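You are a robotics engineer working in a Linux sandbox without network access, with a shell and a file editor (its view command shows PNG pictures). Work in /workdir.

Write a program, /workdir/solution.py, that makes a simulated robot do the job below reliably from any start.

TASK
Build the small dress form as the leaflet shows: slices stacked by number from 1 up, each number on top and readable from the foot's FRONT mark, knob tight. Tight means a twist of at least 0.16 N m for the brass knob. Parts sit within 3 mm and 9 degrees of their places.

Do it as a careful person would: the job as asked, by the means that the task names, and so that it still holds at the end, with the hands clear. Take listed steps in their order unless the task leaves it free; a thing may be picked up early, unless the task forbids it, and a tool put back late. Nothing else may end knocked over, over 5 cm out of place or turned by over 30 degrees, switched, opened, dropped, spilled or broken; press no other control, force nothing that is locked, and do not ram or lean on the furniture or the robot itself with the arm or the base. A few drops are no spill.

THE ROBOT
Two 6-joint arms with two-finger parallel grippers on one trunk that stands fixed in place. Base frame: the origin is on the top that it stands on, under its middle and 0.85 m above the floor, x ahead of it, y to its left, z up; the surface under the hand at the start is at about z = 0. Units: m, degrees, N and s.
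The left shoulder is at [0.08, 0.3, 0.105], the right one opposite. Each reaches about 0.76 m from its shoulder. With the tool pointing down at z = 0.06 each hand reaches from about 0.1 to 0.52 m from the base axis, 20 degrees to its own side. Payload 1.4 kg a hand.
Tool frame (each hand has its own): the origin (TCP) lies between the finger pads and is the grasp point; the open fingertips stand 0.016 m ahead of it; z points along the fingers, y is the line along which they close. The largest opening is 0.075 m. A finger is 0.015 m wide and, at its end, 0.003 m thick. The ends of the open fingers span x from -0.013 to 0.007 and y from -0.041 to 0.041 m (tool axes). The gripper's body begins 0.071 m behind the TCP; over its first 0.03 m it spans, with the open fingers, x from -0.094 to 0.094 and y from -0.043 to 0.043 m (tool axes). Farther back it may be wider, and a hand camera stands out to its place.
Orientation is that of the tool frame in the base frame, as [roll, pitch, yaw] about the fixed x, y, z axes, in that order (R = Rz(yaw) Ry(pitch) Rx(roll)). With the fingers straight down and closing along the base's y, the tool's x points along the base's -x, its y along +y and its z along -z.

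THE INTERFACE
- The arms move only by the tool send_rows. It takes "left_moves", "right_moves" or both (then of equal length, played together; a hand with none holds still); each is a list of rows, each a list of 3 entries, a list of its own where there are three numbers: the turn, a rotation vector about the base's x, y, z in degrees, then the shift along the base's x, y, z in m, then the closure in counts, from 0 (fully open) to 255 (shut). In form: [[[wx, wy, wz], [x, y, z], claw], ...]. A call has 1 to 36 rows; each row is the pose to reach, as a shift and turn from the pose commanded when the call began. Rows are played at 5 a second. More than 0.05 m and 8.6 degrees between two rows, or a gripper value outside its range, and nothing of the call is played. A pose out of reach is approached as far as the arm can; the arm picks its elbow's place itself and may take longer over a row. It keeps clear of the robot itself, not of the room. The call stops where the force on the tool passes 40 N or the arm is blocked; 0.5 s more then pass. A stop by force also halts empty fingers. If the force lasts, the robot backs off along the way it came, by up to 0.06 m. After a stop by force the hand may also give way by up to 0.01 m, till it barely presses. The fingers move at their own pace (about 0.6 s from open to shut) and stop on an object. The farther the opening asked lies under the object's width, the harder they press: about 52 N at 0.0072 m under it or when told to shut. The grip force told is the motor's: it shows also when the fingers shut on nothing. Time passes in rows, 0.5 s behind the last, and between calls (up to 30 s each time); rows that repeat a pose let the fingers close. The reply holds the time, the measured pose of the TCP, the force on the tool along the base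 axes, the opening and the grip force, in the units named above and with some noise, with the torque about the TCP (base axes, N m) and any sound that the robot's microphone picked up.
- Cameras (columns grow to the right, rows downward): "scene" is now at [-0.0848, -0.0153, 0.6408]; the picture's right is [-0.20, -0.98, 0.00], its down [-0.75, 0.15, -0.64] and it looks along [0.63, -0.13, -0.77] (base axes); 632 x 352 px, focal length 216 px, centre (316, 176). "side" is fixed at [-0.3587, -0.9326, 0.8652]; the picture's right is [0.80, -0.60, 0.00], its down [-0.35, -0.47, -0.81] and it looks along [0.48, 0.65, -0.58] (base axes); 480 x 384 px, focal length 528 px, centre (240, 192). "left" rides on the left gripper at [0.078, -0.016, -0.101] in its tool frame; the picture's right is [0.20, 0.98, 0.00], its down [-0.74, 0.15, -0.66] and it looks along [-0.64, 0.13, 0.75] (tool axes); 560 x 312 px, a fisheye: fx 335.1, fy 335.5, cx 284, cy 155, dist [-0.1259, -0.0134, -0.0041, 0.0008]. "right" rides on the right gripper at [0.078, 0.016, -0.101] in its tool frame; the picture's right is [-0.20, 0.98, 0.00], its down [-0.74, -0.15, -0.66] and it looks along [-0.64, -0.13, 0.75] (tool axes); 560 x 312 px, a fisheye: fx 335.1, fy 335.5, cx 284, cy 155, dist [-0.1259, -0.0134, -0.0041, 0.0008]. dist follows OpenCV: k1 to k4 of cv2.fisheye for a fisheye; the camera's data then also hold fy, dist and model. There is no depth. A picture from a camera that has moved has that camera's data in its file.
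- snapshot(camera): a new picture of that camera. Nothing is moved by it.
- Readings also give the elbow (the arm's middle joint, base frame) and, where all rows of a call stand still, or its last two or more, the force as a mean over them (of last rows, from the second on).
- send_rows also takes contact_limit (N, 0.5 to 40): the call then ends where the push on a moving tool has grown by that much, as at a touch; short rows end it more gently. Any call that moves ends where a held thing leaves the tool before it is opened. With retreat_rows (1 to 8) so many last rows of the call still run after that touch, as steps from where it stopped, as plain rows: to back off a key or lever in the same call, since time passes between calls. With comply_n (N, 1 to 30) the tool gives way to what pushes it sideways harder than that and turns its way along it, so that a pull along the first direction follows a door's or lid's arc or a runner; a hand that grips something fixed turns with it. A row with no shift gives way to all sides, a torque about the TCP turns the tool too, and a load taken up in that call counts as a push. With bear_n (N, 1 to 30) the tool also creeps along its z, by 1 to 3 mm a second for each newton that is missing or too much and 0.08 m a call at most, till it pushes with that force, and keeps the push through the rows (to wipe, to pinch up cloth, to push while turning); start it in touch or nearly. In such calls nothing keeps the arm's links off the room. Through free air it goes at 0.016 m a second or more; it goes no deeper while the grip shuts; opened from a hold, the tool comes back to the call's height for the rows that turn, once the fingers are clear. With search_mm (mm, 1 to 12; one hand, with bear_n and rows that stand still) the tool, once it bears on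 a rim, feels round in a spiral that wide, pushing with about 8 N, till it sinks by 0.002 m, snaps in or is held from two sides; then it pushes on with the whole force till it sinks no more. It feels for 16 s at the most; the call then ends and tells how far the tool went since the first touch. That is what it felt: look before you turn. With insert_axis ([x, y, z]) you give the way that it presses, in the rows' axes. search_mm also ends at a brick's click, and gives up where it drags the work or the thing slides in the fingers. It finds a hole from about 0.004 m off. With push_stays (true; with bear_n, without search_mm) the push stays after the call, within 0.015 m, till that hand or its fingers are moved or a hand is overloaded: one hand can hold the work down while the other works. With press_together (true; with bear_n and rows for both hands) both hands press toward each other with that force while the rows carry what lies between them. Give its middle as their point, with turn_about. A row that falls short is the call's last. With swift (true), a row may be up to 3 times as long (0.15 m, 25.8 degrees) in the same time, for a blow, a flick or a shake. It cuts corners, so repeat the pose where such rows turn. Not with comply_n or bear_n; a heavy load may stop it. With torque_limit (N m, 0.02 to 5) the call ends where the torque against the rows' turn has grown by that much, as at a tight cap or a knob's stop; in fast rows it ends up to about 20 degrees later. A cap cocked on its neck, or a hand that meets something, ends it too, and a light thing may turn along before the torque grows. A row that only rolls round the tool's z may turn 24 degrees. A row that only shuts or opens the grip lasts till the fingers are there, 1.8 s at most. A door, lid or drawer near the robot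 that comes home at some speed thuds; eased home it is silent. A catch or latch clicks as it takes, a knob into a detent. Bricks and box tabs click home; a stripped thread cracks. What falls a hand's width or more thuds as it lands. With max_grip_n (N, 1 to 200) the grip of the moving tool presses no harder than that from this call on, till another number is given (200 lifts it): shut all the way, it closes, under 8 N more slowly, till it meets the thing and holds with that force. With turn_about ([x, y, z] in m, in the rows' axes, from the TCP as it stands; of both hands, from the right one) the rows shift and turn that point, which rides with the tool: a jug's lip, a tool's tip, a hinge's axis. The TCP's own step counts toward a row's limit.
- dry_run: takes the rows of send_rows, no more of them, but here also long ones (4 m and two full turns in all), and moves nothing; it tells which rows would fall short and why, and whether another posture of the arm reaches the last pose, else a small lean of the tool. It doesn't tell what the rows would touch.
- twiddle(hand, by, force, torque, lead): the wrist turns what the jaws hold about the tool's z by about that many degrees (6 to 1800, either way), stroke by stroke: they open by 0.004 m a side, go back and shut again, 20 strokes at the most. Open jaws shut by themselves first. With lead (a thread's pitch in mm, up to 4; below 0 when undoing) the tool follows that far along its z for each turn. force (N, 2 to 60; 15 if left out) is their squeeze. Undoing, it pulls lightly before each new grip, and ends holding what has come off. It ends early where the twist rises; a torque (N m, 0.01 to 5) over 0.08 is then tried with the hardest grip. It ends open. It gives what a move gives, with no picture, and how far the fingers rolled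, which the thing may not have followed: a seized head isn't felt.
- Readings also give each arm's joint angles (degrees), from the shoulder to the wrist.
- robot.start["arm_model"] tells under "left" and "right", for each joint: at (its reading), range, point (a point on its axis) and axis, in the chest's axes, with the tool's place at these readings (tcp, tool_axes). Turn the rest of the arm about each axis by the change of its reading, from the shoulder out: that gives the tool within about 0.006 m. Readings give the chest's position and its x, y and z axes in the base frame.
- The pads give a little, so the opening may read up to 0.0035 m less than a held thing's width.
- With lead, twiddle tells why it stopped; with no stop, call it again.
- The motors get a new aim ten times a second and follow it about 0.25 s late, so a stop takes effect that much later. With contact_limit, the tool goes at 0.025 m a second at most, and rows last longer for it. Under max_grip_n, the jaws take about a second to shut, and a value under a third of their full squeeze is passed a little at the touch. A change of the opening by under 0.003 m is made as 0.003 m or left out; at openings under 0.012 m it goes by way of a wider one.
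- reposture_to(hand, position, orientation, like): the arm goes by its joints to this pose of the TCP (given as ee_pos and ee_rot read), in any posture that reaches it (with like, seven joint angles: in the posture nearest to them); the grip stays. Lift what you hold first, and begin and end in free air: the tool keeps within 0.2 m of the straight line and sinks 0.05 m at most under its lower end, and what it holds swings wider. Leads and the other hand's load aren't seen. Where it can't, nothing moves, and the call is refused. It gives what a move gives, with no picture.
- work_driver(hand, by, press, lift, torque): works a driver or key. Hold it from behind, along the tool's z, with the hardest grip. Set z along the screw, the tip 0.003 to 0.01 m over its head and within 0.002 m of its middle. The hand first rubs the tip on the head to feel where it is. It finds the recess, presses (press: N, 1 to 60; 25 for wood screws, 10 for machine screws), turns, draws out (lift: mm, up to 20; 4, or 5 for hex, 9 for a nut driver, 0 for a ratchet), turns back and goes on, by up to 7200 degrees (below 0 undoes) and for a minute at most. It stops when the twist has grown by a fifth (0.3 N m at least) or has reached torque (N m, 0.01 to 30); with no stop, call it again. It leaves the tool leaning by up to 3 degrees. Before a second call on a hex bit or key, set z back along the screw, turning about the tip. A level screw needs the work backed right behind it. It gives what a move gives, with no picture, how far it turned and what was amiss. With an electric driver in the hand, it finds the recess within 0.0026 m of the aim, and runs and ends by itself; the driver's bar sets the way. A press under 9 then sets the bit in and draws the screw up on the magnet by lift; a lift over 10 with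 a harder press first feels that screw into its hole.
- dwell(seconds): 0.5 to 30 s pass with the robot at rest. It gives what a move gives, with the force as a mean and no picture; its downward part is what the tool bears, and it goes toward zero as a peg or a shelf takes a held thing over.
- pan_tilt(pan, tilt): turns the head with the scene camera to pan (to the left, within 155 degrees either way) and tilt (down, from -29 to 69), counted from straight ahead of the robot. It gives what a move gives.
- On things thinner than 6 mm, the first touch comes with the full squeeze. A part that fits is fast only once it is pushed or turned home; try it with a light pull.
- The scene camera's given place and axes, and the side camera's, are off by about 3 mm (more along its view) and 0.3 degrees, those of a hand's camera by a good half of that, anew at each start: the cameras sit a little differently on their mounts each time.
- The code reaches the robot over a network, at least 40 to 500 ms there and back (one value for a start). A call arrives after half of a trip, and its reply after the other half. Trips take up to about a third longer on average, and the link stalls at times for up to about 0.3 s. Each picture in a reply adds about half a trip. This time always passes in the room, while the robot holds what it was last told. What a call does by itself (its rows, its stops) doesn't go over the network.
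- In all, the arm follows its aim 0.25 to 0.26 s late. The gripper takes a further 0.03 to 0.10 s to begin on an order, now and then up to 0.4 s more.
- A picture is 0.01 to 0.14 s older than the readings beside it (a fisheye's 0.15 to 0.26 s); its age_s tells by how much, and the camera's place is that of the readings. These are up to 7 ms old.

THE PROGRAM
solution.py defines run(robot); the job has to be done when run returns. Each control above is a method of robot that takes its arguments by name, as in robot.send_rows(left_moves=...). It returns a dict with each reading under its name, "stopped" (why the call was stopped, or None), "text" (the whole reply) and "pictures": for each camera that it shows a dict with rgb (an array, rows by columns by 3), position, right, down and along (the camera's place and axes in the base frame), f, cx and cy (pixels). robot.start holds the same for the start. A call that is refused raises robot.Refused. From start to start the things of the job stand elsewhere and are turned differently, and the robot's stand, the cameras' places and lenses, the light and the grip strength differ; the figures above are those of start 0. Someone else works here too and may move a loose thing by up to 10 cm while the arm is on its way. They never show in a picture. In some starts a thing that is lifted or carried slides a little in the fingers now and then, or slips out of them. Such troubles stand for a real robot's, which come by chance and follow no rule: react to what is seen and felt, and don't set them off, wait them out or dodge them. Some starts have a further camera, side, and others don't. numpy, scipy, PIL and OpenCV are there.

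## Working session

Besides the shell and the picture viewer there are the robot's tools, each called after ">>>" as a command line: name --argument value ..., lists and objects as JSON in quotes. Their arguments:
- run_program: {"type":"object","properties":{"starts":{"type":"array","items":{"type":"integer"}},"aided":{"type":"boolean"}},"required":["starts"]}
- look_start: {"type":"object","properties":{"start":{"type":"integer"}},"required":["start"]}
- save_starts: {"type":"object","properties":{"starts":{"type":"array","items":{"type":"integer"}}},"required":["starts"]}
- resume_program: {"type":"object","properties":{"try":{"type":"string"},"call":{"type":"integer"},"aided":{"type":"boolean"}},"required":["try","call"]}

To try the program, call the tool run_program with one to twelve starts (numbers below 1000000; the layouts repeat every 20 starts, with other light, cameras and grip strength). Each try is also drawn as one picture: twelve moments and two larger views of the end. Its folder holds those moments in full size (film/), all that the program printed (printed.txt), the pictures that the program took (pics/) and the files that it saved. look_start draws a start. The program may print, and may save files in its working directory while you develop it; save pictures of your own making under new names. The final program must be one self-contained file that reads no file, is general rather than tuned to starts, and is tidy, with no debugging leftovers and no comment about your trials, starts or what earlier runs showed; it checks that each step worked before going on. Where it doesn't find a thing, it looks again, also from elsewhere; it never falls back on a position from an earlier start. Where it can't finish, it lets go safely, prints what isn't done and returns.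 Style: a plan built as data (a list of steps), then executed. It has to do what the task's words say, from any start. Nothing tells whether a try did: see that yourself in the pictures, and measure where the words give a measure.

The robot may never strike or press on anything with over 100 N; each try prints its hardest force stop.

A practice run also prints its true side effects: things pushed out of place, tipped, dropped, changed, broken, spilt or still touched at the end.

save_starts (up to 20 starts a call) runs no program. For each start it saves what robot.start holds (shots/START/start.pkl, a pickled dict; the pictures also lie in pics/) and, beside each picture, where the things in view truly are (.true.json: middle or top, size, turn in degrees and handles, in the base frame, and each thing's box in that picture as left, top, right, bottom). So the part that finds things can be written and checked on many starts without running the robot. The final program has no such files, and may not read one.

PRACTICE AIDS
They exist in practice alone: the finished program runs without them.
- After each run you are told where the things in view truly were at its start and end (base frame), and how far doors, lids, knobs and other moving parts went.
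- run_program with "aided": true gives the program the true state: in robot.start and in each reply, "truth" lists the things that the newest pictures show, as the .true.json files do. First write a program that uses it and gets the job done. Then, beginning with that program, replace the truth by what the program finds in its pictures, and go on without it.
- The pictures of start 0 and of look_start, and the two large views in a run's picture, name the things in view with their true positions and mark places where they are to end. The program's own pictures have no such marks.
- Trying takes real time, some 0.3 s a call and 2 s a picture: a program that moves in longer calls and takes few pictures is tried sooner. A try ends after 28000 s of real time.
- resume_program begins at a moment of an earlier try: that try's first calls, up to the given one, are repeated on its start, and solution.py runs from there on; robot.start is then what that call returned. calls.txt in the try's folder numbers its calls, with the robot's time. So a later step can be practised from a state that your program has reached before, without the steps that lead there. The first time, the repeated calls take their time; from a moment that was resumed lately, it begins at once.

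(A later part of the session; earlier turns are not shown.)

```bash
cd /workdir; cat src/70_building.py src/80_plan.py
```

```text
# ---------------------------------------------------------------- building the dress form

SOCKET = 0.028          # depth of the foot's socket
PLAY_ON_STUD = 0.0035   # of a part's hole
LEAN = 57.0             # of a hand that threads: its body then passes beside the spine
KNOB_GRASP = np.array(52.0), 0.017      # lean and depth
STROKE = 80.0           # degrees that the wrist can turn the knob in one go
SEATED = 0.1            # N m by which the twist grows when the knob meets the cap
TIGHT = 0.22            # N m to which it is then tightened
PRESS = 9.0             # N with which the foot is held down meanwhile
TIPS = np.array([0.005, 0.0, 0.016])    # where the fingers touch it, in tool axes
DIPS = np.array([[-1.5, -1.5, 0], [-3, -3, -1], [0, 0, -1], [1, -3, 0], [-3, 1, 0], [2, 2, 0]])     # mm, tried in turn
STAGES = np.array([[x, y, 0] for x in (0.15, 0.165, 0.41) for y in (0.03, 0.06, 0.0, 0.09, -0.04)])


class Builder(Bench):
    """The steps of the job. The right hand does all the work on the spine.

    A part taken from above cannot pass down the tall spine. So each is first laid on the knob, which
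    serves as a stand until its own turn comes, and is then taken again with a leaning hand.
    """

    def __init__(self, bot):
        super().__init__(bot)
        self.hand, self.stacked = bot.right, []
        self.offsets = [np.zeros(3)]        # from where the right hand holds parts to where the left camera sees them

    def heading(self):
        """The way along the foot in which the hand points when it works on the spine."""
        return 60 + wrap(yaw_of(self.things["foot"].R) - 60, 180)

    def grasp_heading(self, part):
        """The way in a part's own axes in which the hand points when it threads it; round parts leave it the roomier side."""
        return self.heading() - yaw_of(self.things["foot"].R) - 15 * part.round()

    def draw_spine(self):
        """Take the spine out of its block."""
        arm = self.hand
        if "spine" not in self.things:
            self.search("spine")
        self.relook(arm, "foot", self.heading() - 45)
        spine = self.things["spine"]
        azimuth = arm.true.azimuth(spine.p)
        heading = azimuth + wrap(yaw_of(spine.R) - azimuth, 90)
        p, R = spine.bottom() + 0.102 * UP - 0.008 * ahead(heading), tool(heading, 62.0)
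        self.reach(arm, p - 0.07 * ahead(heading), R)
        seen = locate(spine, arm.look(), [0.002, 0.002, 0, 0.003, 0.003, 0], ups=[0])
        note("sight", "%.2f" % seen.support, (seen.p - spine.p) * 1e3, thing=seen)
        if seen.support < 0.5:
            self.lost["spine"] = self.things.pop("spine").p
            raise Trouble("the spine has gone from its place")
        self.things["spine"] = spine.at(seen.p, yawed(heading))
        arm.way_out, p = arm.pose(), p + seen.p - spine.p
        arm.move(p, R, step=0.012, settle=True)
        self.grip(arm, self.things["spine"])
        arm.held.bare, arm.way_out = spine.size[2], None
        arm.move(p + 0.03 * UP, R, step=0.005)
        arm.move(p + 0.075 * UP, R, step=0.01)

    def watch_end(self):
        """Let the left camera tell how the held spine stands over the socket; gives by how much that was news."""
        foot, spine = self.things["foot"], self.hand.carried()
        views = [self.peer(self.bot.left, foot.p + 0.02 * UP, heading, [20, 35, 5]) for heading in (-45, -125)]
        pairs = [(locate(foot, view, [0.003, 0.003, 0.003, 0, 0, 0.02]),
                  locate(spine, view, [0.004, 0.004, 0.003, 0.04, 0.04, 0.02], ups=range(-15, 16, 3))) for view in views]
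        if max(hole.support for hole, _ in pairs) < 0.6:
            self.lost["foot"] = self.things.pop("foot").p
            raise Trouble("the foot has gone from its place")
        end, top = (foot.p + triangulated(views, foot.p, [seen.bottom() + up * seen.R[:, 2] - hole.p for hole, seen in pairs])
                    for up in (0, 0.08))
        axes = turn(np.cross(spine.R[:, 2], unit(top - end))) @ spine.R
        self.hand.hold(spine.at(end + spine.size[2] * axes[:, 2], axes))
        note("watch", ["%.2f %.2f" % (a.support, b.support) for a, b in pairs], "end", (end - spine.bottom()) * 1e3, "turn", np.degrees(rotvec(axes @ spine.R.T)), thing=self.hand.carried())
        return np.linalg.norm(end - spine.bottom())

    def sees_planted(self, spine):
        """Whether the top of the held spine is as low as it is when the spine stands on the socket's floor."""
        view = self.peer(self.bot.left, spine.p, -30, [55, 62])
        self.park(self.bot.left)
        seen = locate(spine.topmost(), view, [0.003, 0.003, 0.003, 0.02, 0.02, 0.03], ups=range(-6, 34, 3))
        note("planted", "%.2f" % seen.support, (seen.p - spine.p) * 1e3, thing=seen)
        return seen.p[2] - spine.p[2] < SOCKET / 2

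    def plant(self):
        """Tilt the spine so that a corner dips into the foot's socket, slide that to the socket's corner and right it."""
        arm = self.hand
        if "spine" in self.fixed:
            return
        if "foot" not in self.things:
            self.search("foot")
        if arm.held is None:
            self.draw_spine()
        socket, axes = self.things["foot"].p, yawed(self.heading())
        planted = SPINE.at(socket + (SPINE.size[2] - SOCKET) * UP, axes)

        def pose(bottom, tilt=0.0):
            R = axes @ turn(np.radians(tilt) * np.array([-1, 1, 0]))
            return arm.holding(socket + axes @ bottom / 1e3 + arm.held.size[2] * R[:, 2], R)

        def depth():
            return socket[2] - arm.carried().bottom()[2]

        self.reach(arm, *pose([0, 0, 45]))
        for offset in DIPS:
            for _ in range(3):
                arm.way_out = pose([0, 0, 45])
                arm.move(*pose([0, 0, 15]), step=0.01, settle=True)
                if self.watch_end() < 0.005:
                    break
            self.park(self.bot.left)
            end, push = arm.held.bottom(), axes @ [0.5, 0.5, -0.5]
            arm.move(*pose(offset + [-2.5, -2.5, 7], 8), step=0.01, settle=True)
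            arm.bear(arm.line(*pose(offset + [-2.5, -2.5, -3], 8), 0.001))
            note("   dip", (arm.carried().bottom() - socket) @ axes * 1e3)
            arm.bear(arm.line(*pose(offset + [4, 4, -4], 8), 0.0005), push, end, linger=0)
            note("   slid", (arm.carried().bottom() - socket) @ axes * 1e3)
            arm.bear(arm.line(*pose(offset + [2, 2, -10]), 0.002), push, end)
            note("insert", offset, (arm.carried().bottom() - socket) @ axes * 1e3)
            if depth() > 0.005:
                arm.bear(arm.line(*pose(offset + [1, 1, -SOCKET * 1e3]), 0.001), -0.5 * UP, end)
                note("   depth %.1f" % (depth() * 1e3))
                if depth() > 0.02 and self.sees_planted(planted):
                    break
            arm.bear(arm.line(*pose(offset + [0, 0, 15]), 0.002))
        else:
            raise Trouble("the spine did not go into the socket")
        self.release(arm)
        self.things["spine"] = planted
        self.fixed.add("spine")
        self.withdraw()

    def behind(self, p, R):
        """A pose of the open hand clear of the spine, behind one that is around it."""
        return p - 0.075 * unit(R[:, 2] * [1, 1, 0]) + 0.01 * UP, R

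    def withdraw(self):
        self.hand.way_out = self.behind(*self.hand.pose())
        self.back_off(self.hand)

    def find_all(self):
        for part in STACK + [KNOB]:
            if part.name not in self.things:
                self.search(part.name)

    def stage(self, name):
        """The freest place and heading for taking a part off the knob, the present place if that will do."""
        place, swing = combinations(np.arange(len(STAGES)), [15, -10, 40])
        p = STAGES[place.astype(int)]
        heading = self.hand.true.azimuth(p) + swing
        self.park(self.bot.left)
        hand = self.room_at(self.hand, p + 0.036 * UP, tool(heading, LEAN + 0 * swing), width=OPEN, but=["knob", name], floor=-1)[1]
        free = np.minimum(hand, self.gaps(p + 0.01 * UP, but=["knob", name]) - 0.05)
        best = np.argmax(np.minimum(free, 0.012) + 0.008 * (np.linalg.norm((p - self.things["knob"].p)[:, :2], axis=1) < 0.012))
        return p[best], heading[best]

    def lay_out(self, name):
        """Get a part onto the knob (the knob: onto the bench), turned so that the leaning hand can take it."""
        for _ in range(12):
            if not {name, "knob"} <= set(self.things):
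                self.find_all()
            place, heading = self.stage(name)
            part, knob = self.things[name], self.things["knob"]
            yaw = heading - self.grasp_heading(part)
            on_knob = part is knob or np.linalg.norm(part.bottom() - knob.p) < 0.012
            if knob.fallen() or part.fallen():
                self.stand_up("knob" if knob.fallen() else name)
            elif np.linalg.norm(knob.bottom() - place) > 0.012 and (part is knob or not on_knob):
                self.carry("knob", place + knob.size[2] * UP, 0.0)
            elif not on_knob:
                arm = self.arm_for(part.p)
                if self.relook(arm, "knob", arm.true.azimuth(knob.p)):
                    self.carry(name, self.things["knob"].p + part.size[2] * UP, yaw)
            elif part is not knob and abs(wrap(yaw_of(part.R) - yaw, part.period())) > 12:
                self.carry(name, knob.p + part.size[2] * UP, yaw)
            elif self.relook(self.hand, name, heading):
                part = self.things[name]
                part.R = part.R @ yawed(wrap(yaw_of(part.R) - yaw, part.period()) - yaw_of(part.R) + yaw)
                return
        raise Trouble("the %s could not be laid out" % name)

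    def fetch(self, name):
        """Take a part with a leaning hand, its number on top."""
        for _ in range(4):
            self.lay_out(name)
            part = self.things[name]
            grasp = KNOB_GRASP if name == "knob" else (np.array(LEAN), min(part.size[2] + 0.001, 0.015))
            self.take(self.hand, part, grasp_of(part, self.grasp_heading(part), *grasp))
            if not part.face_down:
                return
            self.shed(self.hand, LEAN - 120)      # tipped well past upright, it falls on over
        raise Trouble("the %s lies on its face" % name)

    def on_spine(self, level, swing=0.0, aside=(0, 0, 0)):
        """The hand's pose that has the held part's underside at a level above the spine's shoulder."""
        foot, top = self.things["foot"], self.things["spine"].p
        axis = unit(top - foot.p + SOCKET * UP)
        R = turn(np.cross(UP, axis)) @ yawed(swing) @ foot.R
        return self.hand.holding(top + (level + self.hand.held.size[2]) * axis + foot.R @ aside, R)

    def watch_top(self):
        """Let both hands' cameras tell where the spine's top is under the held part; gives how far off it is."""
        spine, part = self.things["spine"], self.hand.carried()
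        views = [self.hand.look(), self.peer(self.bot.left, spine.p + 0.012 * UP, -30, [55, 62])]
        self.hand.mask(views[1])
        seen = locate(part.moved(np.median(self.offsets, 0), np.eye(3)), views[1],
                      [0.001, 0.001, 0.002, 0.01, 0.01, 0.01], (-2, 0, 2), (-2, 0, 2))
        self.offsets.append(seen.p - part.p)
        tops = [locate(spine, view, [0.002, 0.002, 0.002, 0.01, 0.01, 0.03]) for view in views]
        if max(top.support for top in tops) < 0.45:
            raise Trouble("the spine is not where it should stand")
        for view in views:
            view.p[2] = spine.p[2]
        miss = triangulated(views, spine.p, np.array([tops[0].p - part.bottom(), tops[1].p - seen.bottom()]) * [1, 1, 0])
        spine.p = np.r_[(part.bottom() + miss)[:2], spine.p[2]]
        note("miss", miss * 1e3, "top", (spine.p - self.things["foot"].p)[:2] * 1e3, "%.2f %.2f %.2f" % (seen.support, tops[0].support, tops[1].support), (seen.p - part.p) * 1e3, thing=part)
        note("spine", thing=spine)
        return np.linalg.norm(miss)

    def thread(self, name, level):
        """Take a part and bring it over the stud, down to a level."""
        arm, foot, spine = self.hand, self.things["foot"], self.things["spine"]
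        self.fetch(name)
        spine.p = np.r_[foot.p[:2], spine.p[2]]
        over = self.on_spine(STUD + arm.held.size[1] / 2 + 0.006 - arm.held.size[2] / 2)
        self.reach(arm, *over)
        self.gauge(arm)
        arm.way_out = over
        for guess in (0, 0, 0.003, -0.003):
            for _ in range(3):
                arm.move(*self.on_spine(STUD + 0.007), step=0.01, settle=True)
                if self.watch_top() < 0.0022:
                    break
            spine.p = spine.p + guess * foot.R[:, 0]
            reached = arm.lower(self.on_spine, np.arange(0.006, level - 0.008, -0.006), 0.005)
            if level < reached < 0.006:
                for aside in (PLAY_ON_STUD, -PLAY_ON_STUD, 0):
                    arm.bear(arm.line(*self.on_spine(0.006, aside=[aside, aside, 0]), 0.001))
                reached = arm.lower(self.on_spine, [-0.005, level - 0.006], 0.005)
            for swing in (4.0, -4.0):
                if level < reached < 0.006:
                    note("   swing", swing)
                    arm.bear(arm.line(*self.on_spine(level - 0.003, swing), 0.002))
                    reached = arm.lower(self.on_spine, [level - 0.006], 0.005)
            if reached < level:
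                return
            arm.bear(arm.line(*self.on_spine(STUD + 0.007), 0.003))
        raise Trouble("the %s did not go onto the spine" % name)

    def seated(self):
        """The next part as it lies when it is stacked."""
        part, foot = STACK[len(self.stacked)], self.things["foot"]
        return part.at(foot.p + sum(other.size[2] for other in self.stacked + [part]) * UP, foot.R)

    def sees_seated(self, part):
        """Whether a part that left the fingers has slid down the spine."""
        self.park(self.bot.left)
        view = self.peer(self.hand, part.p, self.heading() - 20, [45, 35, 57])
        seen = locate(part, view, [0.002, 0.002, 0.002, 0.01, 0.01, 0.03])
        note("seated?", part.name, "%.2f" % seen.support, (seen.p - part.p) * 1e3, thing=seen)
        return seen.support > 0.72

    def stack(self, name):
        """Thread a part onto the spine and slide it down onto the one before."""
        if name in self.fixed:
            return
        arm, spine, part = self.hand, self.things["spine"], self.seated()
        seat = part.bottom()[2] - spine.p[2]
        if name in self.things or not self.sees_seated(part):
            self.thread(name, -0.005)
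            levels = np.linspace(-0.012, seat - 0.01, int(-seat / 0.045) + 2)[1:]
            reached = arm.lower(self.on_spine, levels, 0.012)
            note("   seat %.1f" % ((reached - seat) * 1e3))
            if reached > seat + 0.005 or arm.width() < part.size[1] - 0.006:
                raise Trouble("the %s stuck on the spine" % name)
            self.release(arm)
            arm.way_out = self.behind(*arm.pose())
        self.things[name] = part
        self.stacked.append(part)
        self.fixed.add(name)
        spine.bare = min(-seat - part.size[2], 0.2)
        spine.parts = [part.moved(-spine.R.T @ np.r_[part.p[:2], spine.p[2]], spine.R.T) for part in self.stacked]
        if arm.way_out is not None:
            self.back_off(arm)

    def set_knob(self):
        """Set the knob on the stud."""
        if "knob" in self.fixed:
            return
        self.thread("knob", 0.0105)
        self.release(self.hand)
        self.things["knob"] = KNOB.at(self.stacked[-1].p + (KNOB.size[2] + 0.004) * UP, np.eye(3))
        self.fixed.add("knob")
        self.withdraw()

    def at_knob(self, swing=0.0):
        """The hand's pose around the knob on the stud."""
        knob = self.things["knob"]
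        p, R = grasp_of(knob, np.array(self.heading() + swing), *KNOB_GRASP)
        return knob.p + p, R

    def swing(self):
        return wrap(yaw_of(self.hand.pose()[1] @ self.at_knob()[1].T))

    def swing_to(self, last, step, **options):
        """Swing the hand about the knob, step degrees a row."""
        first = self.swing()
        swings = np.linspace(first, last, int(abs(last - first) / step) + 2)[1:]
        aims = np.array([self.hand.true.solve(*self.at_knob(swing)) for swing in swings])
        if self.hand.room(aims).min() < 0:
            raise Trouble("the right hand cannot reach")
        self.hand.follow(aims, **options)

    def resists(self, last, step, torque):
        """Turn the knob; gives whether its twist grew by a torque before the hand got to a swing."""
        if abs(self.hand.grip(0, rows=4) - KNOB.size[1]) > 0.004:
            raise Trouble("the fingers missed the knob")
        resisted = False
        try:
            self.swing_to(last, step, torque_limit=torque)
        except Trouble:
            resisted = "torque" in str(self.bot.reading["stopped"])
            if not resisted:
                raise
        note("   turned to %.1f" % self.swing(), resisted, self.bot.reading["right_moment"], self.bot.reading["right_force"])
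        self.hand.grip(KNOB.gape())
        return resisted

    def steady(self):
        """Hold the foot down with the left fingertips, so that it cannot turn along with the knob."""
        arm, foot = self.bot.left, self.things["foot"]
        self.park(self.hand)
        arm.grip(0.012)
        p, R = grasp_of(foot, *combinations(self.heading() + np.arange(150, 211, 10), [50]), foot.boss)
        p = p + foot.p + 0.41 * foot.size[0] * ahead(self.heading())
        gaps = np.min([self.room_at(arm, p + rise * UP, R, but=["foot"], floor=-1)[1] for rise in (0, 0.015)], 0)
        p, R = p[np.argmax(gaps)], R[np.argmax(gaps)]
        note("steady", gaps * 1e3)
        way_out = p + 0.015 * UP - 0.03 * R[:, 2], R
        self.reach(arm, *way_out)
        arm.way_out = way_out
        arm.move(p + 0.006 * UP, R, step=0.01)
        arm.bear(arm.line(p, R, 0.002), -0.3 * PRESS * UP, TIPS)
        self.press()
        note("   pressed", (arm.pose()[0] - p) * 1e3, self.bot.reading["left_force"])
        if abs(arm.pose()[0][2] - p[2]) > 0.007:
            raise Trouble("the fingers missed the foot")

    def press(self):
        self.bot.left.bear([self.bot.left.aim], -PRESS * UP, TIPS, linger=0)

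    def screw(self):
        """Turn the knob on, stroke by stroke, until it meets the cap; then tighten it slowly."""
        arm, misses = self.hand, 0
        self.steady()
        arm.grip(KNOB.gape())
        self.reach(arm, *self.behind(*self.at_knob(-STROKE / 2)))
        arm.move(*self.at_knob(-STROKE / 2), step=0.012)
        arm.way_out = self.behind(*self.at_knob(-STROKE / 2))
        for _ in range(48):
            self.swing_to(0.0, 8.0)
            if self.resists(-STROKE, 3.5, SEATED):
                self.press()
                self.swing_to(-25.0, 8.0, settle=True)
                if self.resists(-40.0, 0.5, TIGHT):
                    return
                misses += 1
                if misses > 3:
                    break
        raise Trouble("the knob did not get tight")

    def recover(self):
        """Get both hands out of where they are, lay down the part they hold, and park them."""
        for arm in self.bot.arms:
            if arm.held is not None and arm.width() < arm.held.size[1] - 0.006:
                self.lost[arm.held.name] = arm.pose()[0]
                arm.held, arm.load = None, 0.0
            if arm.held is None:
                arm.grip(arm.width() + 0.016)
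            if arm.way_out is not None:
                self.back_off(arm)
        for arm in sorted(self.bot.arms, key=lambda arm: arm.held is not None):
            if arm.held is not None and arm.held.name != "spine":
                self.put(arm, arm.origin)
            if arm.held is None:
                self.park(arm)

    def give_up(self):
        """Lay down whatever is still in a hand, the spine on its side."""
        for arm in self.bot.arms:
            if arm.held is not None:
                self.shed(arm, lean_of(arm.held.R[:, 2]) - 90 * (arm.held.name == "spine"))
        self.recover()


# ---------------------------------------------------------------- the plan

PLAN = [("survey", "right"), ("survey", "left"), ("plant",), ("find_all",), *[("stack", part.name) for part in STACK],
        ("set_knob",), ("screw",), ("recover",)]
ATTEMPTS = 5


def works(builder, step):
    """Try a step once; gives whether it worked, and prints why if it did not."""
    try:
        getattr(builder, step[0])(*step[1:])
    except (Trouble, builder.bot.robot.Refused) as trouble:
        print("%s: %s" % (" ".join(step), trouble))
        return False
    return True


def achieves(builder, step):
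    """Try a step until it works, getting both hands free between the attempts."""
    for _ in range(ATTEMPTS):
        if works(builder, step):
            return True
        if not any(works(builder, ("recover",)) for _ in range(ATTEMPTS)):
            break
    return False


def run(robot):
    builder = Builder(Bot(robot))
    for done, step in enumerate(PLAN):
        if not achieves(builder, step):
            works(builder, ("give_up",))
            print("Not done:", ", ".join(map(" ".join, PLAN[done:])))
            return
    print("The dress form is built and its knob is tight.")
```

```bash
cd /workdir; cat src/30_calibration.py src/40_fitting.py src/45_finding.py
```

```text
# ---------------------------------------------------------------- calibration

POSE_SPREAD = np.r_[[0.0004] * 3, np.radians([0.08] * 3)]     # how well a camera follows the kinematics
ANCHOR_SPREAD = 0.0007                                        # how well the first reading tells the tool's place


def feature_tracks(views):
    """Features seen in three or more views, as arrays of view number, track number and ray."""
    sift, rays, marks = cv2.SIFT_create(1000, contrastThreshold=0.012), [], []
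    for view in views:
        free = cv2.erode(view.free * (cv2.blur(view.rgb.max(2), (15, 15)) > 12), np.ones((5, 5)))
        keys, described = sift.detectAndCompute(cv2.cvtColor(view.rgb, cv2.COLOR_RGB2GRAY), free)
        rays.append(view.rays(np.array([key.pt for key in keys]) - 0.25))
        marks.append(np.sqrt(described / described.sum(1, keepdims=True)))
    first = np.cumsum([0] + [len(r) for r in rays])
    links = []
    for i, j in zip(*np.triu_indices(len(views), 1)):
        alike = marks[i] @ marks[j].T
        best = alike.argmax(1)
        gaps = np.sqrt(np.maximum(1 - np.partition(alike, -2, axis=1)[:, -2:], 0))
        a = np.flatnonzero((gaps[:, 1] < 0.75 * gaps[:, 0]) & (alike.argmax(0)[best] == np.arange(len(best))))
        across = unit(np.cross(views[j].p - views[i].p, rays[i][a] @ views[i].R.T))
        a = a[np.abs((across * (rays[j][best[a]] @ views[j].R.T)).sum(1)) < 0.15]
        if len(a) < 15:
            continue
        flat = [ray[:, :2] / ray[:, 2:] for ray in (rays[i][a], rays[j][best[a]])]
        agree = cv2.findEssentialMat(*flat, np.eye(3), cv2.USAC_ACCURATE, 0.999, 0.003)[1]
        if agree is not None and agree.sum() >= max(14, 0.4 * len(a)):
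            links.append(np.c_[first[i] + a, first[j] + best[a]][agree[:, 0] > 0])
    links = np.vstack(links)
    graph = sparse.coo_matrix((np.ones(len(links)), links.T), shape=(first[-1], first[-1]))
    track = connected_components(graph, directed=False)[1]
    seen_in = np.repeat(np.arange(len(views)), np.diff(first))
    size = np.bincount(track)
    distinct = np.bincount(np.unique(np.c_[track, seen_in], axis=0)[:, 0])
    keep = ((size >= 3) & (size == distinct))[track]
    return seen_in[keep], np.unique(track[keep], return_inverse=True)[1], np.vstack(rays)[keep]


def summed(index, values):
    total = np.zeros((index.max() + 1,) + values.shape[1:])
    np.add.at(total, index, values)
    return total


def kinematic_terms(arm, views, errors):
    """How far views, first reading and errors are from what is expected, in spreads, view by view."""
    gaps = []
    for view in views:
        p, R = arm.camera(view.joints, errors)
        gaps.append(np.r_[view.p - p, rotvec(view.R @ R.T)] / POSE_SPREAD)
    anchor = arm.model.corrected(errors).forward(arm.anchor[0])[0] - arm.anchor[1] + [0.0005, 0, 0.0005]
    return np.r_[np.ravel(gaps), anchor / ANCHOR_SPREAD, (errors - ERROR_MEAN) / ERROR_SPREAD]


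def calibrate(arm, views):
    """Fit the arm's errors and the views' poses to the features in them, by bundle adjustment."""
    seen, track, ray = feature_tracks(views)
    n, errors = len(views), arm.errors
    p, R = np.array([view.p for view in views]), np.array([view.R for view in views])
    way = np.einsum("nij,nj->ni", R[seen], ray)
    off_ray = 1.001 * np.eye(3) - way[:, :, None] * way[:, None, :]
    points = np.linalg.solve(summed(track, off_ray), summed(track, off_ray @ (p[seen] + 0.6 * way)[..., None]))[..., 0]
    first = unit(np.cross(ray, [0, 1.0, 0]))
    across = np.stack([first, np.cross(ray, first)], 1) * views[0].f[0]
    for step in range(32):
        distance = np.linalg.norm(points[track] - p[seen], axis=1)
        way = (points[track] - p[seen]) / distance[:, None]
        basis = across @ R[seen].transpose(0, 2, 1)
        miss = np.einsum("nij,nj->ni", basis, way)
        ahead = np.einsum("nij,nj,ni->n", R[seen], ray, way) > 0
        blur = max(0.5, 20 * 0.8 ** step)
        weight = ahead / (0.64 * (blur ** 2 + (miss ** 2).sum(1)))
        by_point = basis @ (np.eye(3) - way[:, :, None] * way[:, None, :]) / distance[:, None, None]
        by_camera = np.concatenate([-by_point, basis @ skew(way)], 2)
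        point_t, camera_t = (d.transpose(0, 2, 1) * weight[:, None, None] for d in (by_point, by_camera))
        point_h, point_g = summed(track, point_t @ by_point), summed(track, point_t @ miss[..., None])
        point_h += np.eye(3) * (3 / ((points - p.mean(0)) ** 2).sum(1))[:, None, None]
        inverse = np.linalg.inv(point_h)
        mixed = np.zeros((len(points), n, 6, 3))
        mixed[track, seen] = camera_t @ by_point
        mixed = mixed.reshape(len(points), 6 * n, 3)
        reduced = mixed @ inverse

        gaps = kinematic_terms(arm, views, errors)
        if step % 8 == 0:
            by_error = [kinematic_terms(arm, views, errors + 0.01 * e) - gaps for e in np.eye(len(errors))]
            slope = np.c_[np.eye(len(gaps), 6 * n) / np.tile(POSE_SPREAD, n), 100 * np.transpose(by_error)]
        trust = np.ones(len(gaps))
        trust[:6 * n] = np.repeat(1 / np.sqrt(1 + (gaps[:6 * n].reshape(n, 6) ** 2).mean(1) / 2), 6)
        h, g = slope.T @ (trust[:, None] * slope), slope.T @ (trust * gaps)
        h[:6 * n, :6 * n] -= np.tensordot(reduced, mixed, ([0, 2], [0, 2]))
        g[:6 * n] -= (reduced @ point_g).sum(0)[:, 0]
        for i in range(n):
            own, mine = slice(6 * i, 6 * i + 6), seen == i
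            h[own, own] += (camera_t[mine] @ by_camera[mine]).sum(0)
            g[own] += (camera_t[mine] @ miss[mine, :, None]).sum(0)[:, 0]
        change = -np.linalg.solve(h, g)
        points = points - (inverse @ (point_g + (change[:6 * n] @ mixed)[..., None]))[..., 0]
        errors, change = errors + change[6 * n:], change[:6 * n].reshape(n, 6)
        p, R = p + change[:, :3], Rotation.from_rotvec(change[:, 3:]).as_matrix() @ R
        for view, place, axes in zip(views, p, R):
            view.p, view.R = place, axes
    arm.correct(errors)
    return np.linalg.inv(h)[6 * n:, 6 * n:], np.sum(np.linalg.norm(miss, axis=1) < 1)




# ---------------------------------------------------------------- shapes, and fitting them to edges

HOLE = 0.0125
STUD = 0.0145
QUARTERS = yawed(np.arange(4) * 90.0)

# How far a fit may shift (m) and turn (radians) a thing about the base's axes.
UPRIGHT = [0.01, 0.01, 0.004, 0, 0, 0.2]
ANY_WAY = [0.01, 0.01, 0.01, 0.15, 0.15, 0.2]


def rim(length, width, centre, eye):
    """Points on a level ellipse, its directions there, and how far the wall under them faces the eye."""
    angle = np.linspace(0, 2 * np.pi, 40, endpoint=False)
    points = np.c_[length * np.cos(angle), width * np.sin(angle), 0 * angle] / 2 + centre
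    along = unit(np.c_[-length * np.sin(angle), width * np.cos(angle), 0 * angle])
    return points, along, (np.cross(along, UP) * unit(eye - points)).sum(1)


def flanks(points, facing, depths):
    """The two upright edges under a rim at which its wall turns away from the eye."""
    turning = np.flatnonzero((facing > 0) != np.roll(facing > 0, 1))
    turning -= np.abs(facing[turning - 1]) < np.abs(facing[turning])
    lines = (points[turning, None] - np.array(depths)[:, None] * UP).reshape(-1, 3)
    return lines, np.tile(UP, (len(lines), 1)), np.full(len(lines), facing.max() > 0.5)


class Thing:
    """An oval or round disc with a square hole. p is the middle of the hole's top, x the long axis.

    The disc's own middle lies bulge along y from the hole and its top boss under the hole's; mark is
    where its lettering is.
    """

    face_down = False

    def __init__(self, name, size, bulge=0.0, boss=0.0, mark=None, weight=0.2):
        self.name, self.size, self.bulge, self.boss, self.mark = name, np.array(size), bulge, boss, mark
        self.weight = weight
        self.p, self.R = np.zeros(3), np.eye(3)

    def at(self, p, R):
        other = copy.copy(self)
        other.p, other.R = p, R
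        return other

    def moved(self, p, R):
        """A copy turned by R and then shifted by p."""
        return self.at(p + R @ self.p, R @ self.R)

    def changed(self, step):
        return self.at(self.p + step[:3], turn(step[3:]) @ self.R)

    def middle(self):
        return self.p + self.R @ [0, self.bulge, -self.boss - self.size[2] / 2]

    def bottom(self):
        return self.p - self.R[:, 2] * (self.boss + self.size[2])

    def round(self):
        return self.size[0] == self.size[1]

    def period(self):
        """The least turn about its axis after which the thing is the same again."""
        return 90.0 if self.round() else 360.0 if self.mark else 180.0

    def tilt(self):
        return np.degrees(np.arccos(min(self.R[2, 2], 1)))

    def tall(self):
        return self.size[2] > 0.015

    def fallen(self):
        return self.tilt() > 50

    def gape(self):
        """How wide the fingers open around the thing."""
        return min(self.size[1] + 0.018 + self.size[2] * np.sin(np.radians(self.tilt())) / 2, OPEN)

    def ways_to_grasp(self):
        """The headings, leans and depths, in its own axes, at which the fingers may take the thing."""
        return (np.arange(0, 360, 10 if self.round() else 180),
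                [58, 72, 88, -72, -88] if self.fallen() else [0, 15, 25, 33, 42, -15, -28],
                [0.016, 0.011, 0.007] if self.tall() else [self.size[2] - 0.002])

    def walls(self):
        """The four walls around the hole, if the thing is a ring."""
        wall = Wall(self.name, [HOLE, (self.size[1] - HOLE) / 2, self.size[2]])
        return [wall.at(self.p + R[:, 1] * (HOLE + wall.size[1]) / 2, R) for R in self.R @ QUARTERS if self.round()]

    def balls(self):
        """Balls (x, y, z, radius) in a row that cover the thing."""
        length, width, height = self.size
        row = np.linspace(-1, 1, 3)[:, None] * self.R[:, 0] * (length - width) / 2
        return np.c_[self.middle() + row, np.full(3, width / 2)]

    def posts(self):
        """Upright cylinders (x, y, radius, top) that cover the thing."""
        balls, tilt = self.balls(), np.radians(self.tilt())
        return np.c_[balls[:, [0, 1, 3]], balls[:, 2] + balls[:, 3] * np.sin(tilt) + self.size[2] / 2 * np.cos(tilt)]

    def edges(self, eye):
        """Groups of points on edges, the edges' directions and which of them show, in the thing's axes."""
        points, along, facing = rim(*self.size[:2], [0, self.bulge, -self.boss], eye)
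        return Hole.edges(self, eye) + [(points, along, (facing > 0.15) | (unit(eye)[2] > 0.06)),
                                        (points - self.size[2] * UP, along, facing > 0.15),
                                        flanks(points, facing, np.arange(0.002, self.size[2] - 0.001, 0.001))]

    def outline(self, eye):
        points, ways, shown = map(np.concatenate, zip(*self.edges((eye - self.p) @ self.R)))
        return self.p + points @ self.R.T, ways @ self.R.T, shown


class Hole(Thing):
    """The mouth of a square hole alone."""

    def edges(self, eye):
        side = np.c_[np.full(4, 0.5), np.linspace(-0.3, 0.3, 4), np.zeros(4)] * HOLE
        return [(side @ quarter.T, np.tile(quarter[:, 1], (4, 1)), np.full(4, unit(eye)[2] > 0.2 and not self.fallen()))
                for quarter in QUARTERS]


class Wall(Thing):
    """One side of a ring, for a pinch with the corner of one fingertip in the hole."""

    def gape(self):
        return self.size[1] + 0.009

    def ways_to_grasp(self):
        return [0, 180], [42, 47], [0.0055]


class Block(Thing):
    """A square block."""

    def balls(self):
        corners = self.middle() + QUARTERS @ (self.size * [1, 1, 0] / 3) @ self.R.T
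        return np.c_[np.vstack([self.middle(), corners]), self.size[0] * np.array([0.5, 0.2, 0.2, 0.2, 0.2])]


class Knob(Thing):
    """A fluted drum with a narrower flat top, on a narrower hub."""

    def period(self):
        return 1.0

    def walls(self):
        return []

    def edges(self, eye):
        top, along, _ = rim(0.024, 0.024, 0, eye)
        drum, _, facing = rim(0.029, 0.029, 0, eye)
        hub, _, hub_facing = rim(0.0195, 0.0195, -0.0235 * UP, eye)
        edges = [(top, along, np.full(len(top), eye[2] > 0)), (drum - 0.003 * UP, along, np.abs(facing + 0.05) < 0.2),
                 (drum - 0.016 * UP, along, facing > 0.15), flanks(drum, facing, np.arange(0.005, 0.016, 0.001))]
        if unit(eye)[2] < 0.4:
            edges += [(hub, along, hub_facing > 0.15), flanks(hub, hub_facing, np.arange(-0.005, 0, 0.0005))]
        return edges


class Spine(Thing):
    """The square rod. p is the middle of its shoulder, on which the stud stands; bare is how much of it
    shows, and parts are what it carries, placed in its own axes."""

    bare, parts = 0.2, ()

    def topmost(self):
        """A copy of which little more than the stud shows."""
        top = self.at(self.p, self.R)
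        top.bare = 0.03
        return top

    def balls(self):
        return np.c_[self.p + np.linspace(STUD, -self.size[2], 14)[:, None] * self.R[:, 2], np.full(14, 0.012)]

    def posts(self):
        return np.array([[self.p[0], self.p[1], 0.01, self.p[2] + STUD]])

    def edges(self, eye):
        down = np.arange(0.004, self.bare, 0.004)[:, None] * -UP
        rod = [(corner + down, np.tile(UP, (len(down), 1)), np.full(len(down), (corner * (eye - corner) > 0).sum() == 1))
               for corner in QUARTERS @ (self.size * [0.5, 0.5, 0])]
        tip, along, facing = rim(0.0055, 0.0055, STUD * UP, eye)
        stud = [flanks(tip, facing, np.arange(0.001, 0.013, 0.001)), (tip, along, facing < -0.93)]
        side = np.c_[np.full(6, 0.5), np.linspace(-0.35, 0.35, 6), np.full(6, -1.0)] * self.size
        end = [(side @ quarter.T, np.tile(quarter[:, 1], (6, 1)), np.full(6, self.bare > 0.25 and unit(eye) @ quarter[:, 0] > 0.2))
               for quarter in QUARTERS]
        return rod + stud + end + [part.outline(eye) for part in self.parts[-2:]]


def edge_near(view, pixels, normals, reach):
    """Offset along each normal of the clearest edge within reach pixels, and its contrast."""
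    offsets = np.arange(-reach - 1.5, reach + 1.6, 0.5)
    lines = pixels[:, None] + offsets[:, None] * normals[:, None]
    aside = normals[:, None, ::-1] * [1, -1]
    profile = sum(view.sample(lines + shift * aside) for shift in (-1, 0, 1)) / 3
    contrast = np.linalg.norm(profile[:, 4:] - profile[:, :-4], axis=2)
    offsets = offsets[2:-2]
    peak = (contrast[:, 1:-1] >= contrast[:, :-2]) & (contrast[:, 1:-1] >= contrast[:, 2:])
    best = (peak * np.sqrt(contrast[:, 1:-1]) * np.exp(-0.5 * (offsets[1:-1] / reach) ** 2)).argmax(1) + 1
    before, at, after = (contrast[np.arange(len(best)), best + i] for i in (-1, 0, 1))
    fine = 0.25 * (after - before) / np.maximum(2 * at - before - after, 1e-6)
    return offsets[best] + np.clip(fine, -0.25, 0.25), at * peak.any(1)


def compare(thing, views, reach):
    """For each point of a thing's outline in the views: the pixels to the nearest edge, that edge's
    contrast, and by how many pixels the point follows each shift and turn of the thing."""
    rows = [np.zeros((0, 8))]
    for view in views:
        points, ways, shown = thing.outline(view.p)
        shown &= view.sees(points)
        if shown.sum() >= 8:
            points, ways = points[shown], ways[shown]
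            pixels = view.project(points)
            rates = (view.project(points[:, None] + 1e-5 * np.eye(3)) - pixels[:, None]) / 1e-5
            normals = unit(np.einsum("ni,nij->nj", ways, rates))[:, ::-1] * [1, -1]
            by_shift = np.einsum("nij,nj->ni", rates, normals)
            rows.append(np.c_[(*edge_near(view, pixels, normals, reach), by_shift, np.cross(points - thing.p, by_shift))])
    rows = np.vstack(rows)
    return rows[:, 0], rows[:, 1], rows[:, 2:]


def fit(thing, views, spread, reaches=(6, 4, 3, 2, 2)):
    """A copy of a thing moved onto its edges in the views, with the share of its outline that they support."""
    spread, total = np.maximum(spread, 1e-7), np.zeros(6)
    for reach in reaches:
        miss, contrast, slope = compare(thing.changed(total), views, reach)
        step = np.zeros(6)
        for scale in reach * np.array([1, 0.5, 0.3, 0.2]):
            weight = np.minimum(contrast / 25, 1) / (1 + ((miss - slope @ step) / scale) ** 2) / 0.5 ** 2
            step = np.linalg.solve(slope.T @ (weight[:, None] * slope) + np.diag(spread ** -2),
                                   slope.T @ (weight * miss) - total / spread ** 2)
        total += step
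    fitted = thing.changed(total)
    fitted.support = np.sum((np.abs(miss - slope @ step) < 0.9) & (contrast > 8)) / max(len(miss), 14)
    return fitted


def locate(thing, view, spread, asides=range(-8, 9, 2), ups=(-3, 0, 3)):
    """The best fit in one view of a thing that may be so many millimetres to the side or higher."""
    across = unit(np.cross(thing.p - view.p, UP))
    starts = [thing.changed(np.r_[aside * across + up * UP, 0, 0, 0] / 1e3) for aside, up in zip(*combinations(asides, ups))]
    scale = (np.abs(asides).max() * np.array([1, 1, 0]) + np.abs(ups).max() * UP + 2) / 1e3
    return max((fit(start, [view], spread, (4, 3, 2, 2)) for start in starts),
               key=lambda guess: guess.support - 0.1 * np.sum(((guess.p - thing.p) / scale) ** 2))


def triangulated(views, point, offsets):
    """An offset near a point, from what each view tells of it across its line of sight."""
    across = np.array([np.eye(3) - np.outer(ray, ray) for ray in unit(point - np.array([view.p for view in views]))])
    return np.linalg.solve(across.sum(0) + 1e-3 * np.eye(3), np.einsum("nij,nj->i", across, offsets))


# ---------------------------------------------------------------- finding the parts

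# Length, width and bulge of the slices in mm, from number 1 up.
SLICES = [(90, 58, 1), (87, 56, 2), (82, 54, 2), (75, 50, 1), (69, 46, 0), (62, 42, 0), (65, 49, -1),
          (72, 53, -2), (78, 58, -4), (80, 54, -2), (86, 48, 0), (94, 42, 1), (68, 34, 1)]
FOOT = Thing("foot", [0.156, 0.116, 0.018], boss=0.018, mark=[0, -0.038])
SPINE = Spine("spine", [0.012, 0.012, 0.253], weight=1.4)
BLOCK = Block("block", [0.036, 0.036, 0.048])       # in which the spine stands at first
KNOB = Knob("knob", [0.029, 0.029, 0.0235], weight=0.9)
STACK = [Thing("column", [0.032, 0.032, 0.030]), Thing("hem", [0.096, 0.059, 0.009]),
         *[Thing("slice %d" % (i + 1), [length / 1e3, width / 1e3, 0.012], bulge / 1e3, mark=[0.017, 0])
           for i, (length, width, bulge) in enumerate(SLICES)],
         Thing("neck", [0.026, 0.026, 0.020]), Thing("cap", [0.033, 0.033, 0.009])]
ROLLERS = {part.name: part for part in STACK + [KNOB] if part.tall()}     # these can fall on their sides
MAT = 0.008
PITCH = 0.002
BLANK = 0.04        # less fine detail than this is no lettering


def level_grid(low, high, pitch, z):
    xs, ys = (np.arange(a, b, pitch) for a, b in zip(low, high))
    return np.stack(np.broadcast_arrays(xs[:, None], ys, z), -1)


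def mosaic(views, points):
    """Logarithms of the colours on a grid of points, from the views that see them best; and where any does."""
    total, weights = 0, 1e-9
    for view in views:
        weight = view.quality(points)[..., None] ** 2
        total = total + weight * np.log(view.sample(view.project(points)) + 8)
        weights = weights + weight
    return (total / weights).astype(np.float32), cv2.erode(weights[..., 0], np.ones((13, 13))) > 1e-4


def ring_mean(image, inner, outer):
    radius = np.hypot(*np.mgrid[-8:9, -8:9]) * PITCH
    ring = (radius >= inner) & (radius <= outer)
    return cv2.filter2D(image, -1, ring / ring.sum())


def peaks(scores, grids, least, most):
    """The points of level grids at which the scores peak, the highest first."""
    scores, grids = np.array(scores), np.array(grids)
    best = scores.max(0)
    i, j = np.nonzero((best == cv2.dilate(best, np.ones((9, 9)))) & (best > least))
    return grids[scores.argmax(0)[i, j], i, j][np.argsort(-best[i, j])[:most]]


def spots(views, low, high):
    """Places that look like a hole, dark in an even ring, and places that look like brass."""
    grids, holes, brass = [level_grid(low, high, PITCH, z) for z in np.arange(0.01, 0.06, 0.009)], [], []
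    for grid in grids:
        colour, seen = mosaic(views, grid)
        grey = colour.mean(2)
        around = ring_mean(grey, 0.0095, 0.012)
        uneven = np.sqrt(np.maximum(ring_mean(grey ** 2, 0.0095, 0.012) - around ** 2, 0))
        holes.append(seen * (around - uneven - ring_mean(grey, 0, 0.005)))
        brass.append(seen * ring_mean(colour @ np.float32([-0.5, 1.5, -1]), 0, 0.014))
    return peaks(holes, grids, 0.3, 45), peaks(brass[1:3], grids[1:3], 0.4, 3)


def best_views(views, point, count=8):
    quality = np.array([view.quality(point[None])[0] for view in views])
    return [views[i] for i in np.argsort(-quality)[:count] if quality[i] > 0]


def lettering(thing, views):
    """How much fine detail there is where the thing's lettering should be."""
    patch = level_grid(np.subtract(thing.mark, 0.008), np.add(thing.mark, 0.008), 0.001, -thing.boss)
    grey = mosaic(views, thing.p + patch @ thing.R.T)[0].mean(2)
    return (grey - cv2.blur(grey, (7, 7))).std()


def readable(thing, views):
    """A thing, turned end for end if its lettering is on the other side."""
    ways = [thing, thing.at(thing.p, thing.R @ QUARTERS[2])]
    return max(ways, key=lambda way: lettering(way, views)) if thing.mark else thing


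def support_of(thing, views):
    miss, contrast, _ = compare(thing, views, 3)
    return np.sum(np.exp(-0.25 * miss ** 2) * (contrast > 8)) / max(len(miss), 14)


def parts_around(hole, views):
    """The parts whose outlines best go with a hole, fitted."""
    axes = (yawed(yaw_of(hole.R)) if hole.tilt() < 9 else hole.R) @ QUARTERS
    guesses = [part.at(hole.p, R) for part in [FOOT] + STACK for R in axes[:4 if part.bulge else 2]]
    guesses = [guess for guess in guesses if -0.008 < guess.bottom()[2] < 0.03 and (guess.round() or guess.tilt() < 20)]
    guesses.sort(key=lambda guess: -support_of(guess, views[:4]))
    spread = UPRIGHT if hole.tilt() < 4 else ANY_WAY
    return [fit(readable(guess, views), views, spread, (4, 3, 2, 2)) for guess in guesses[:4]]


def on_its_side(part, views, low, high):
    """Fits of a tall round part, lying, to the patches between two corners that stand out."""
    grid = level_grid(low, high, PITCH, MAT / 2 + part.size[0] / 2)
    colour, seen = mosaic(views, grid)
    standing_out = np.linalg.norm(cv2.GaussianBlur(colour, None, 3) - cv2.GaussianBlur(colour, None, 8), axis=2)
    fits = []
    for spot in peaks([seen * standing_out], [grid], 0.05, 16):
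        near = best_views(views, spot, 5)
        for R in yawed(np.arange(0, 360, 30.0)) @ turn([0, np.pi / 2, 0]):
            fits.append(fit(part.at(spot + R[:, 2] * part.size[2] / 2, R), near, [0.01, 0.01, 0.004, 0.02, 0.02, 0.3], (10, 7, 5, 3, 2, 2)))
    note("lying", [("%.2f" % f.support, f.middle() * 1e3) for f in sorted(fits, key=lambda f: -f.support)[:4]])
    return [guess for guess in fits if guess.support > 0.65 and abs(guess.middle()[2] - grid[0, 0, 2]) < MAT]


def recognise(views, low, high, dropped=None):
    """The parts with a hole, and the knob, that the views show between two corners, by name."""
    holes, brass = spots(views, low, high)
    fits = on_its_side(dropped, views, low, high) if dropped is not None else []
    for spot in holes:
        near = best_views(views, spot)
        hole = max((fit(Hole("hole", [HOLE] * 3).at(spot, yawed(yaw)), near, ANY_WAY) for yaw in (0.0, 30.0, 60.0)),
                   key=lambda hole: hole.support)
        if hole.support > 0.4:
            fits += parts_around(hole, near)
    for spot in brass:
        fits += [fit(KNOB.at(spot * [1, 1, 0] + z * UP, np.eye(3)), best_views(views, spot), UPRIGHT, (8, 6, 4, 3, 2, 2))
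                 for z in (0.024, 0.032)]
    found = {}
    for part in sorted(fits, key=lambda part: -part.support):
        taken = any(np.linalg.norm(part.p - other.p) < 0.015 for other in found.values())
        if part.support > 0.5 and part.name not in found and not taken:
            found[part.name] = part
    return found


def find_spine(views, low, high):
    """The spine standing between two corners: even between two upright edges, from wherever it is seen."""
    grid, total, weights = level_grid(low, high, 0.003, 0.0), 0, 12
    axis = grid[..., None, :] + np.linspace(0.06, 0.16, 6)[:, None] * UP
    for view in views:
        across = unit(np.cross(axis - view.p, UP))
        colours = [view.sample(view.project(axis + aside * across).reshape(len(grid), -1, 2)).reshape(axis.shape)
                   for aside in (-0.011, -0.0035, 0.0035, 0.011)]
        left, within, right = np.sqrt(np.linalg.norm(np.diff(colours, axis=0), axis=-1))
        seen = view.sees(axis)
        total, weights = total + (seen * (np.minimum(left, right) - within)).sum(2), weights + seen.sum(2)
    guesses = [SPINE.at(spot + (MAT + SPINE.size[2]) * UP, yawed(yaw))
               for spot in peaks([total / weights], [grid], 0, 4) for yaw in (0.0, 30.0, 60.0)]
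    fits = [fit(guess, views, [0.005, 0.005, 0, 0.005, 0.005, 0.2]) for guess in guesses]
    return max((spine for spine in fits if spine.support > 0.65), key=lambda spine: spine.support, default=None)
```

```bash
cd /workdir; grep -v "^#[0-9]* *trim\|lower" runs/028_start187/out.txt | cut -c1-220 | tail -30; echo; grep -v "^#[0-9]* *trim\|lower" runs/028_start136/out.txt | cut -c1-220 | tail -30
```

```text
#137    dip [-3.71 -3.65  1.81]
#138    slid [-0.36 -0.86 -2.92]
#139 insert [-1.5 -1.5  0. ] [-0.57 -0.51 -8.38]
#140    depth 26.3
#143 planted 0.91 [1.91 0.97 3.7 ]
STEP find_all () 316.0
#159 lying [('0.80', array([ 515.69, -340.61,   18.76])), ('0.80', array([ 513.91, -340.62,   20.22])), ('0.68', array([ 512.84, -344.12,   21.05])), ('0.66', array([ 515.03, -334.44,   19.26]))]
#159 found {'cap': 0.83, 'column': 0.8, 'neck': 0.79, 'hem': 0.77, 'knob': 0.58}
== checkpoint 159
column -0.013601231263132743
STEP pull ('column',) 339.8
#160 carry column right merit -27.5 heading 63 lean -21 roll -50 to yaw 60
#163 relook column 0.68 [ 510.08 -325.73   27.68] 36.7 by [-6.   -0.11  9.12]
#166 at column [-4.32  1.72 14.86]
TROUBLE #166 the fingers did not get around the column
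== checkpoint 167
STEP pull ('column',) 379.2
#171 carry column right merit -19.8 heading 68 lean -22 roll -41 to yaw 45
#174 relook column 0.45 [ 502.5  -318.19   34.55] -75.6 by [-7.58  7.54  6.87]
#187 lying [('0.62', array([ 560.42, -362.4 ,   15.49])), ('0.59', array([ 529.32, -360.42,   34.6 ])), ('0.52', array([ 561.65, -369.68,   13.2 ])), ('0.51', array([ 395.57, -431.47,   38.03]))]
#187 found {'cap': 0.84, 'knob': 0.68}
#201 lying [('0.57', array([ 335.28, -245.95,   20.22])), ('0.52', array([ 335.6 , -246.15,   21.04])), ('0.50', array([ 391.33, -434.34,    9.22])), ('0.48', array([ 451.24, -452.26,   27.37]))]
#201 found {'hem': 0.79, 'neck': 0.74, 'cap': 0.72, 'knob': 0.54}
#214 lying [('0.58', array([ 527.28, -258.64,   13.14])), ('0.54', array([ 506.93, -253.82,   20.91])), ('0.53', array([ 500.41, -256.89,   29.8 ])), ('0.50', array([ 243.96, -245.45,   19.98]))]
#214 found {'slice 11': 0.78, 'foot': 0.78, 'cap': 0.6, 'neck': 0.6}
#227 lying [('0.59', array([ 341.35, -496.5 ,   10.12])), ('0.58', array([ 323.78, -496.76,    9.85])), ('0.57', array([ 324.82, -496.88,    9.75])), ('0.55', array([ 317.47, -491.78,   22.89]))]
#227 found {'slice 2': 0.84, 'neck': 0.83, 'slice 5': 0.75, 'hem': 0.69, 'foot': 0.61, 'cap': 0.56, 'column': 0.5}
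neck 0.006997682106398629
cap 0.007999999999999024
DONE 505.6

#146    depth 26.5
#149 planted 0.88 [-0.61  0.36  1.56]
STEP find_all () 415.6
== checkpoint 152
column -0.0003075555619723293
STEP pull ('column',) 415.6
#152 pull out column plain -0.3 [8.0, 8.0, -3.4, -2.0] 10.232802612179512
   !! note 154 the right forearm leant on something, up to 5 N : 
#155 relook column 0.90 [ 347.26 -451.71   37.04] 13.5 by [ 3.19  0.25 -1.1 ]
   !! note 157 the right forearm leant on something, up to 5 N : 
#158 at column [-0.29  1.33 -0.3 ]
#159 grip column 0.0083 [ 3.42 -1.6  11.55]
#165 put column [ 0.26  0.23 -0.89]
#179 lying [('0.56', array([ 510.7 , -279.46,   16.11])), ('0.53', array([ 510.66, -279.76,   16.16])), ('0.51', array([ 510.78, -277.76,   15.88])), ('0.51', array([ 510.65, -277.47,   16.14]))]
#179 found {'slice 11': 0.92, 'column': 0.83, 'hem': 0.82, 'cap': 0.75, 'neck': 0.63}
neck -0.0033902550979962253
STEP pull ('neck',) 488.6
#180 carry neck right merit -3.4 heading 96 lean -24 roll 3 to yaw 180
#183 relook neck 0.91 [ 440.28 -228.94   21.07] 6.7 by [-1.64  0.85 -0.37]
#188 at neck [0.91 0.05 2.99]
TROUBLE #189 the fingers missed the neck
== checkpoint 190
STEP pull ('neck',) 537.6
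#194 carry neck right merit 1.6 heading -47 lean 22 roll -2 to yaw 90
#197 relook neck 0.98 [ 443.05 -230.96   20.99] 8.8 by [ 2.77 -2.02 -0.08]
#201 at neck [0.72 0.37 0.13]
#202 grip neck 0.0249 [-2.57  1.69  4.59]
#211 put neck [ 0.45  0.55 -3.84]
cap 0.007999999999999894
DONE 606.5
```

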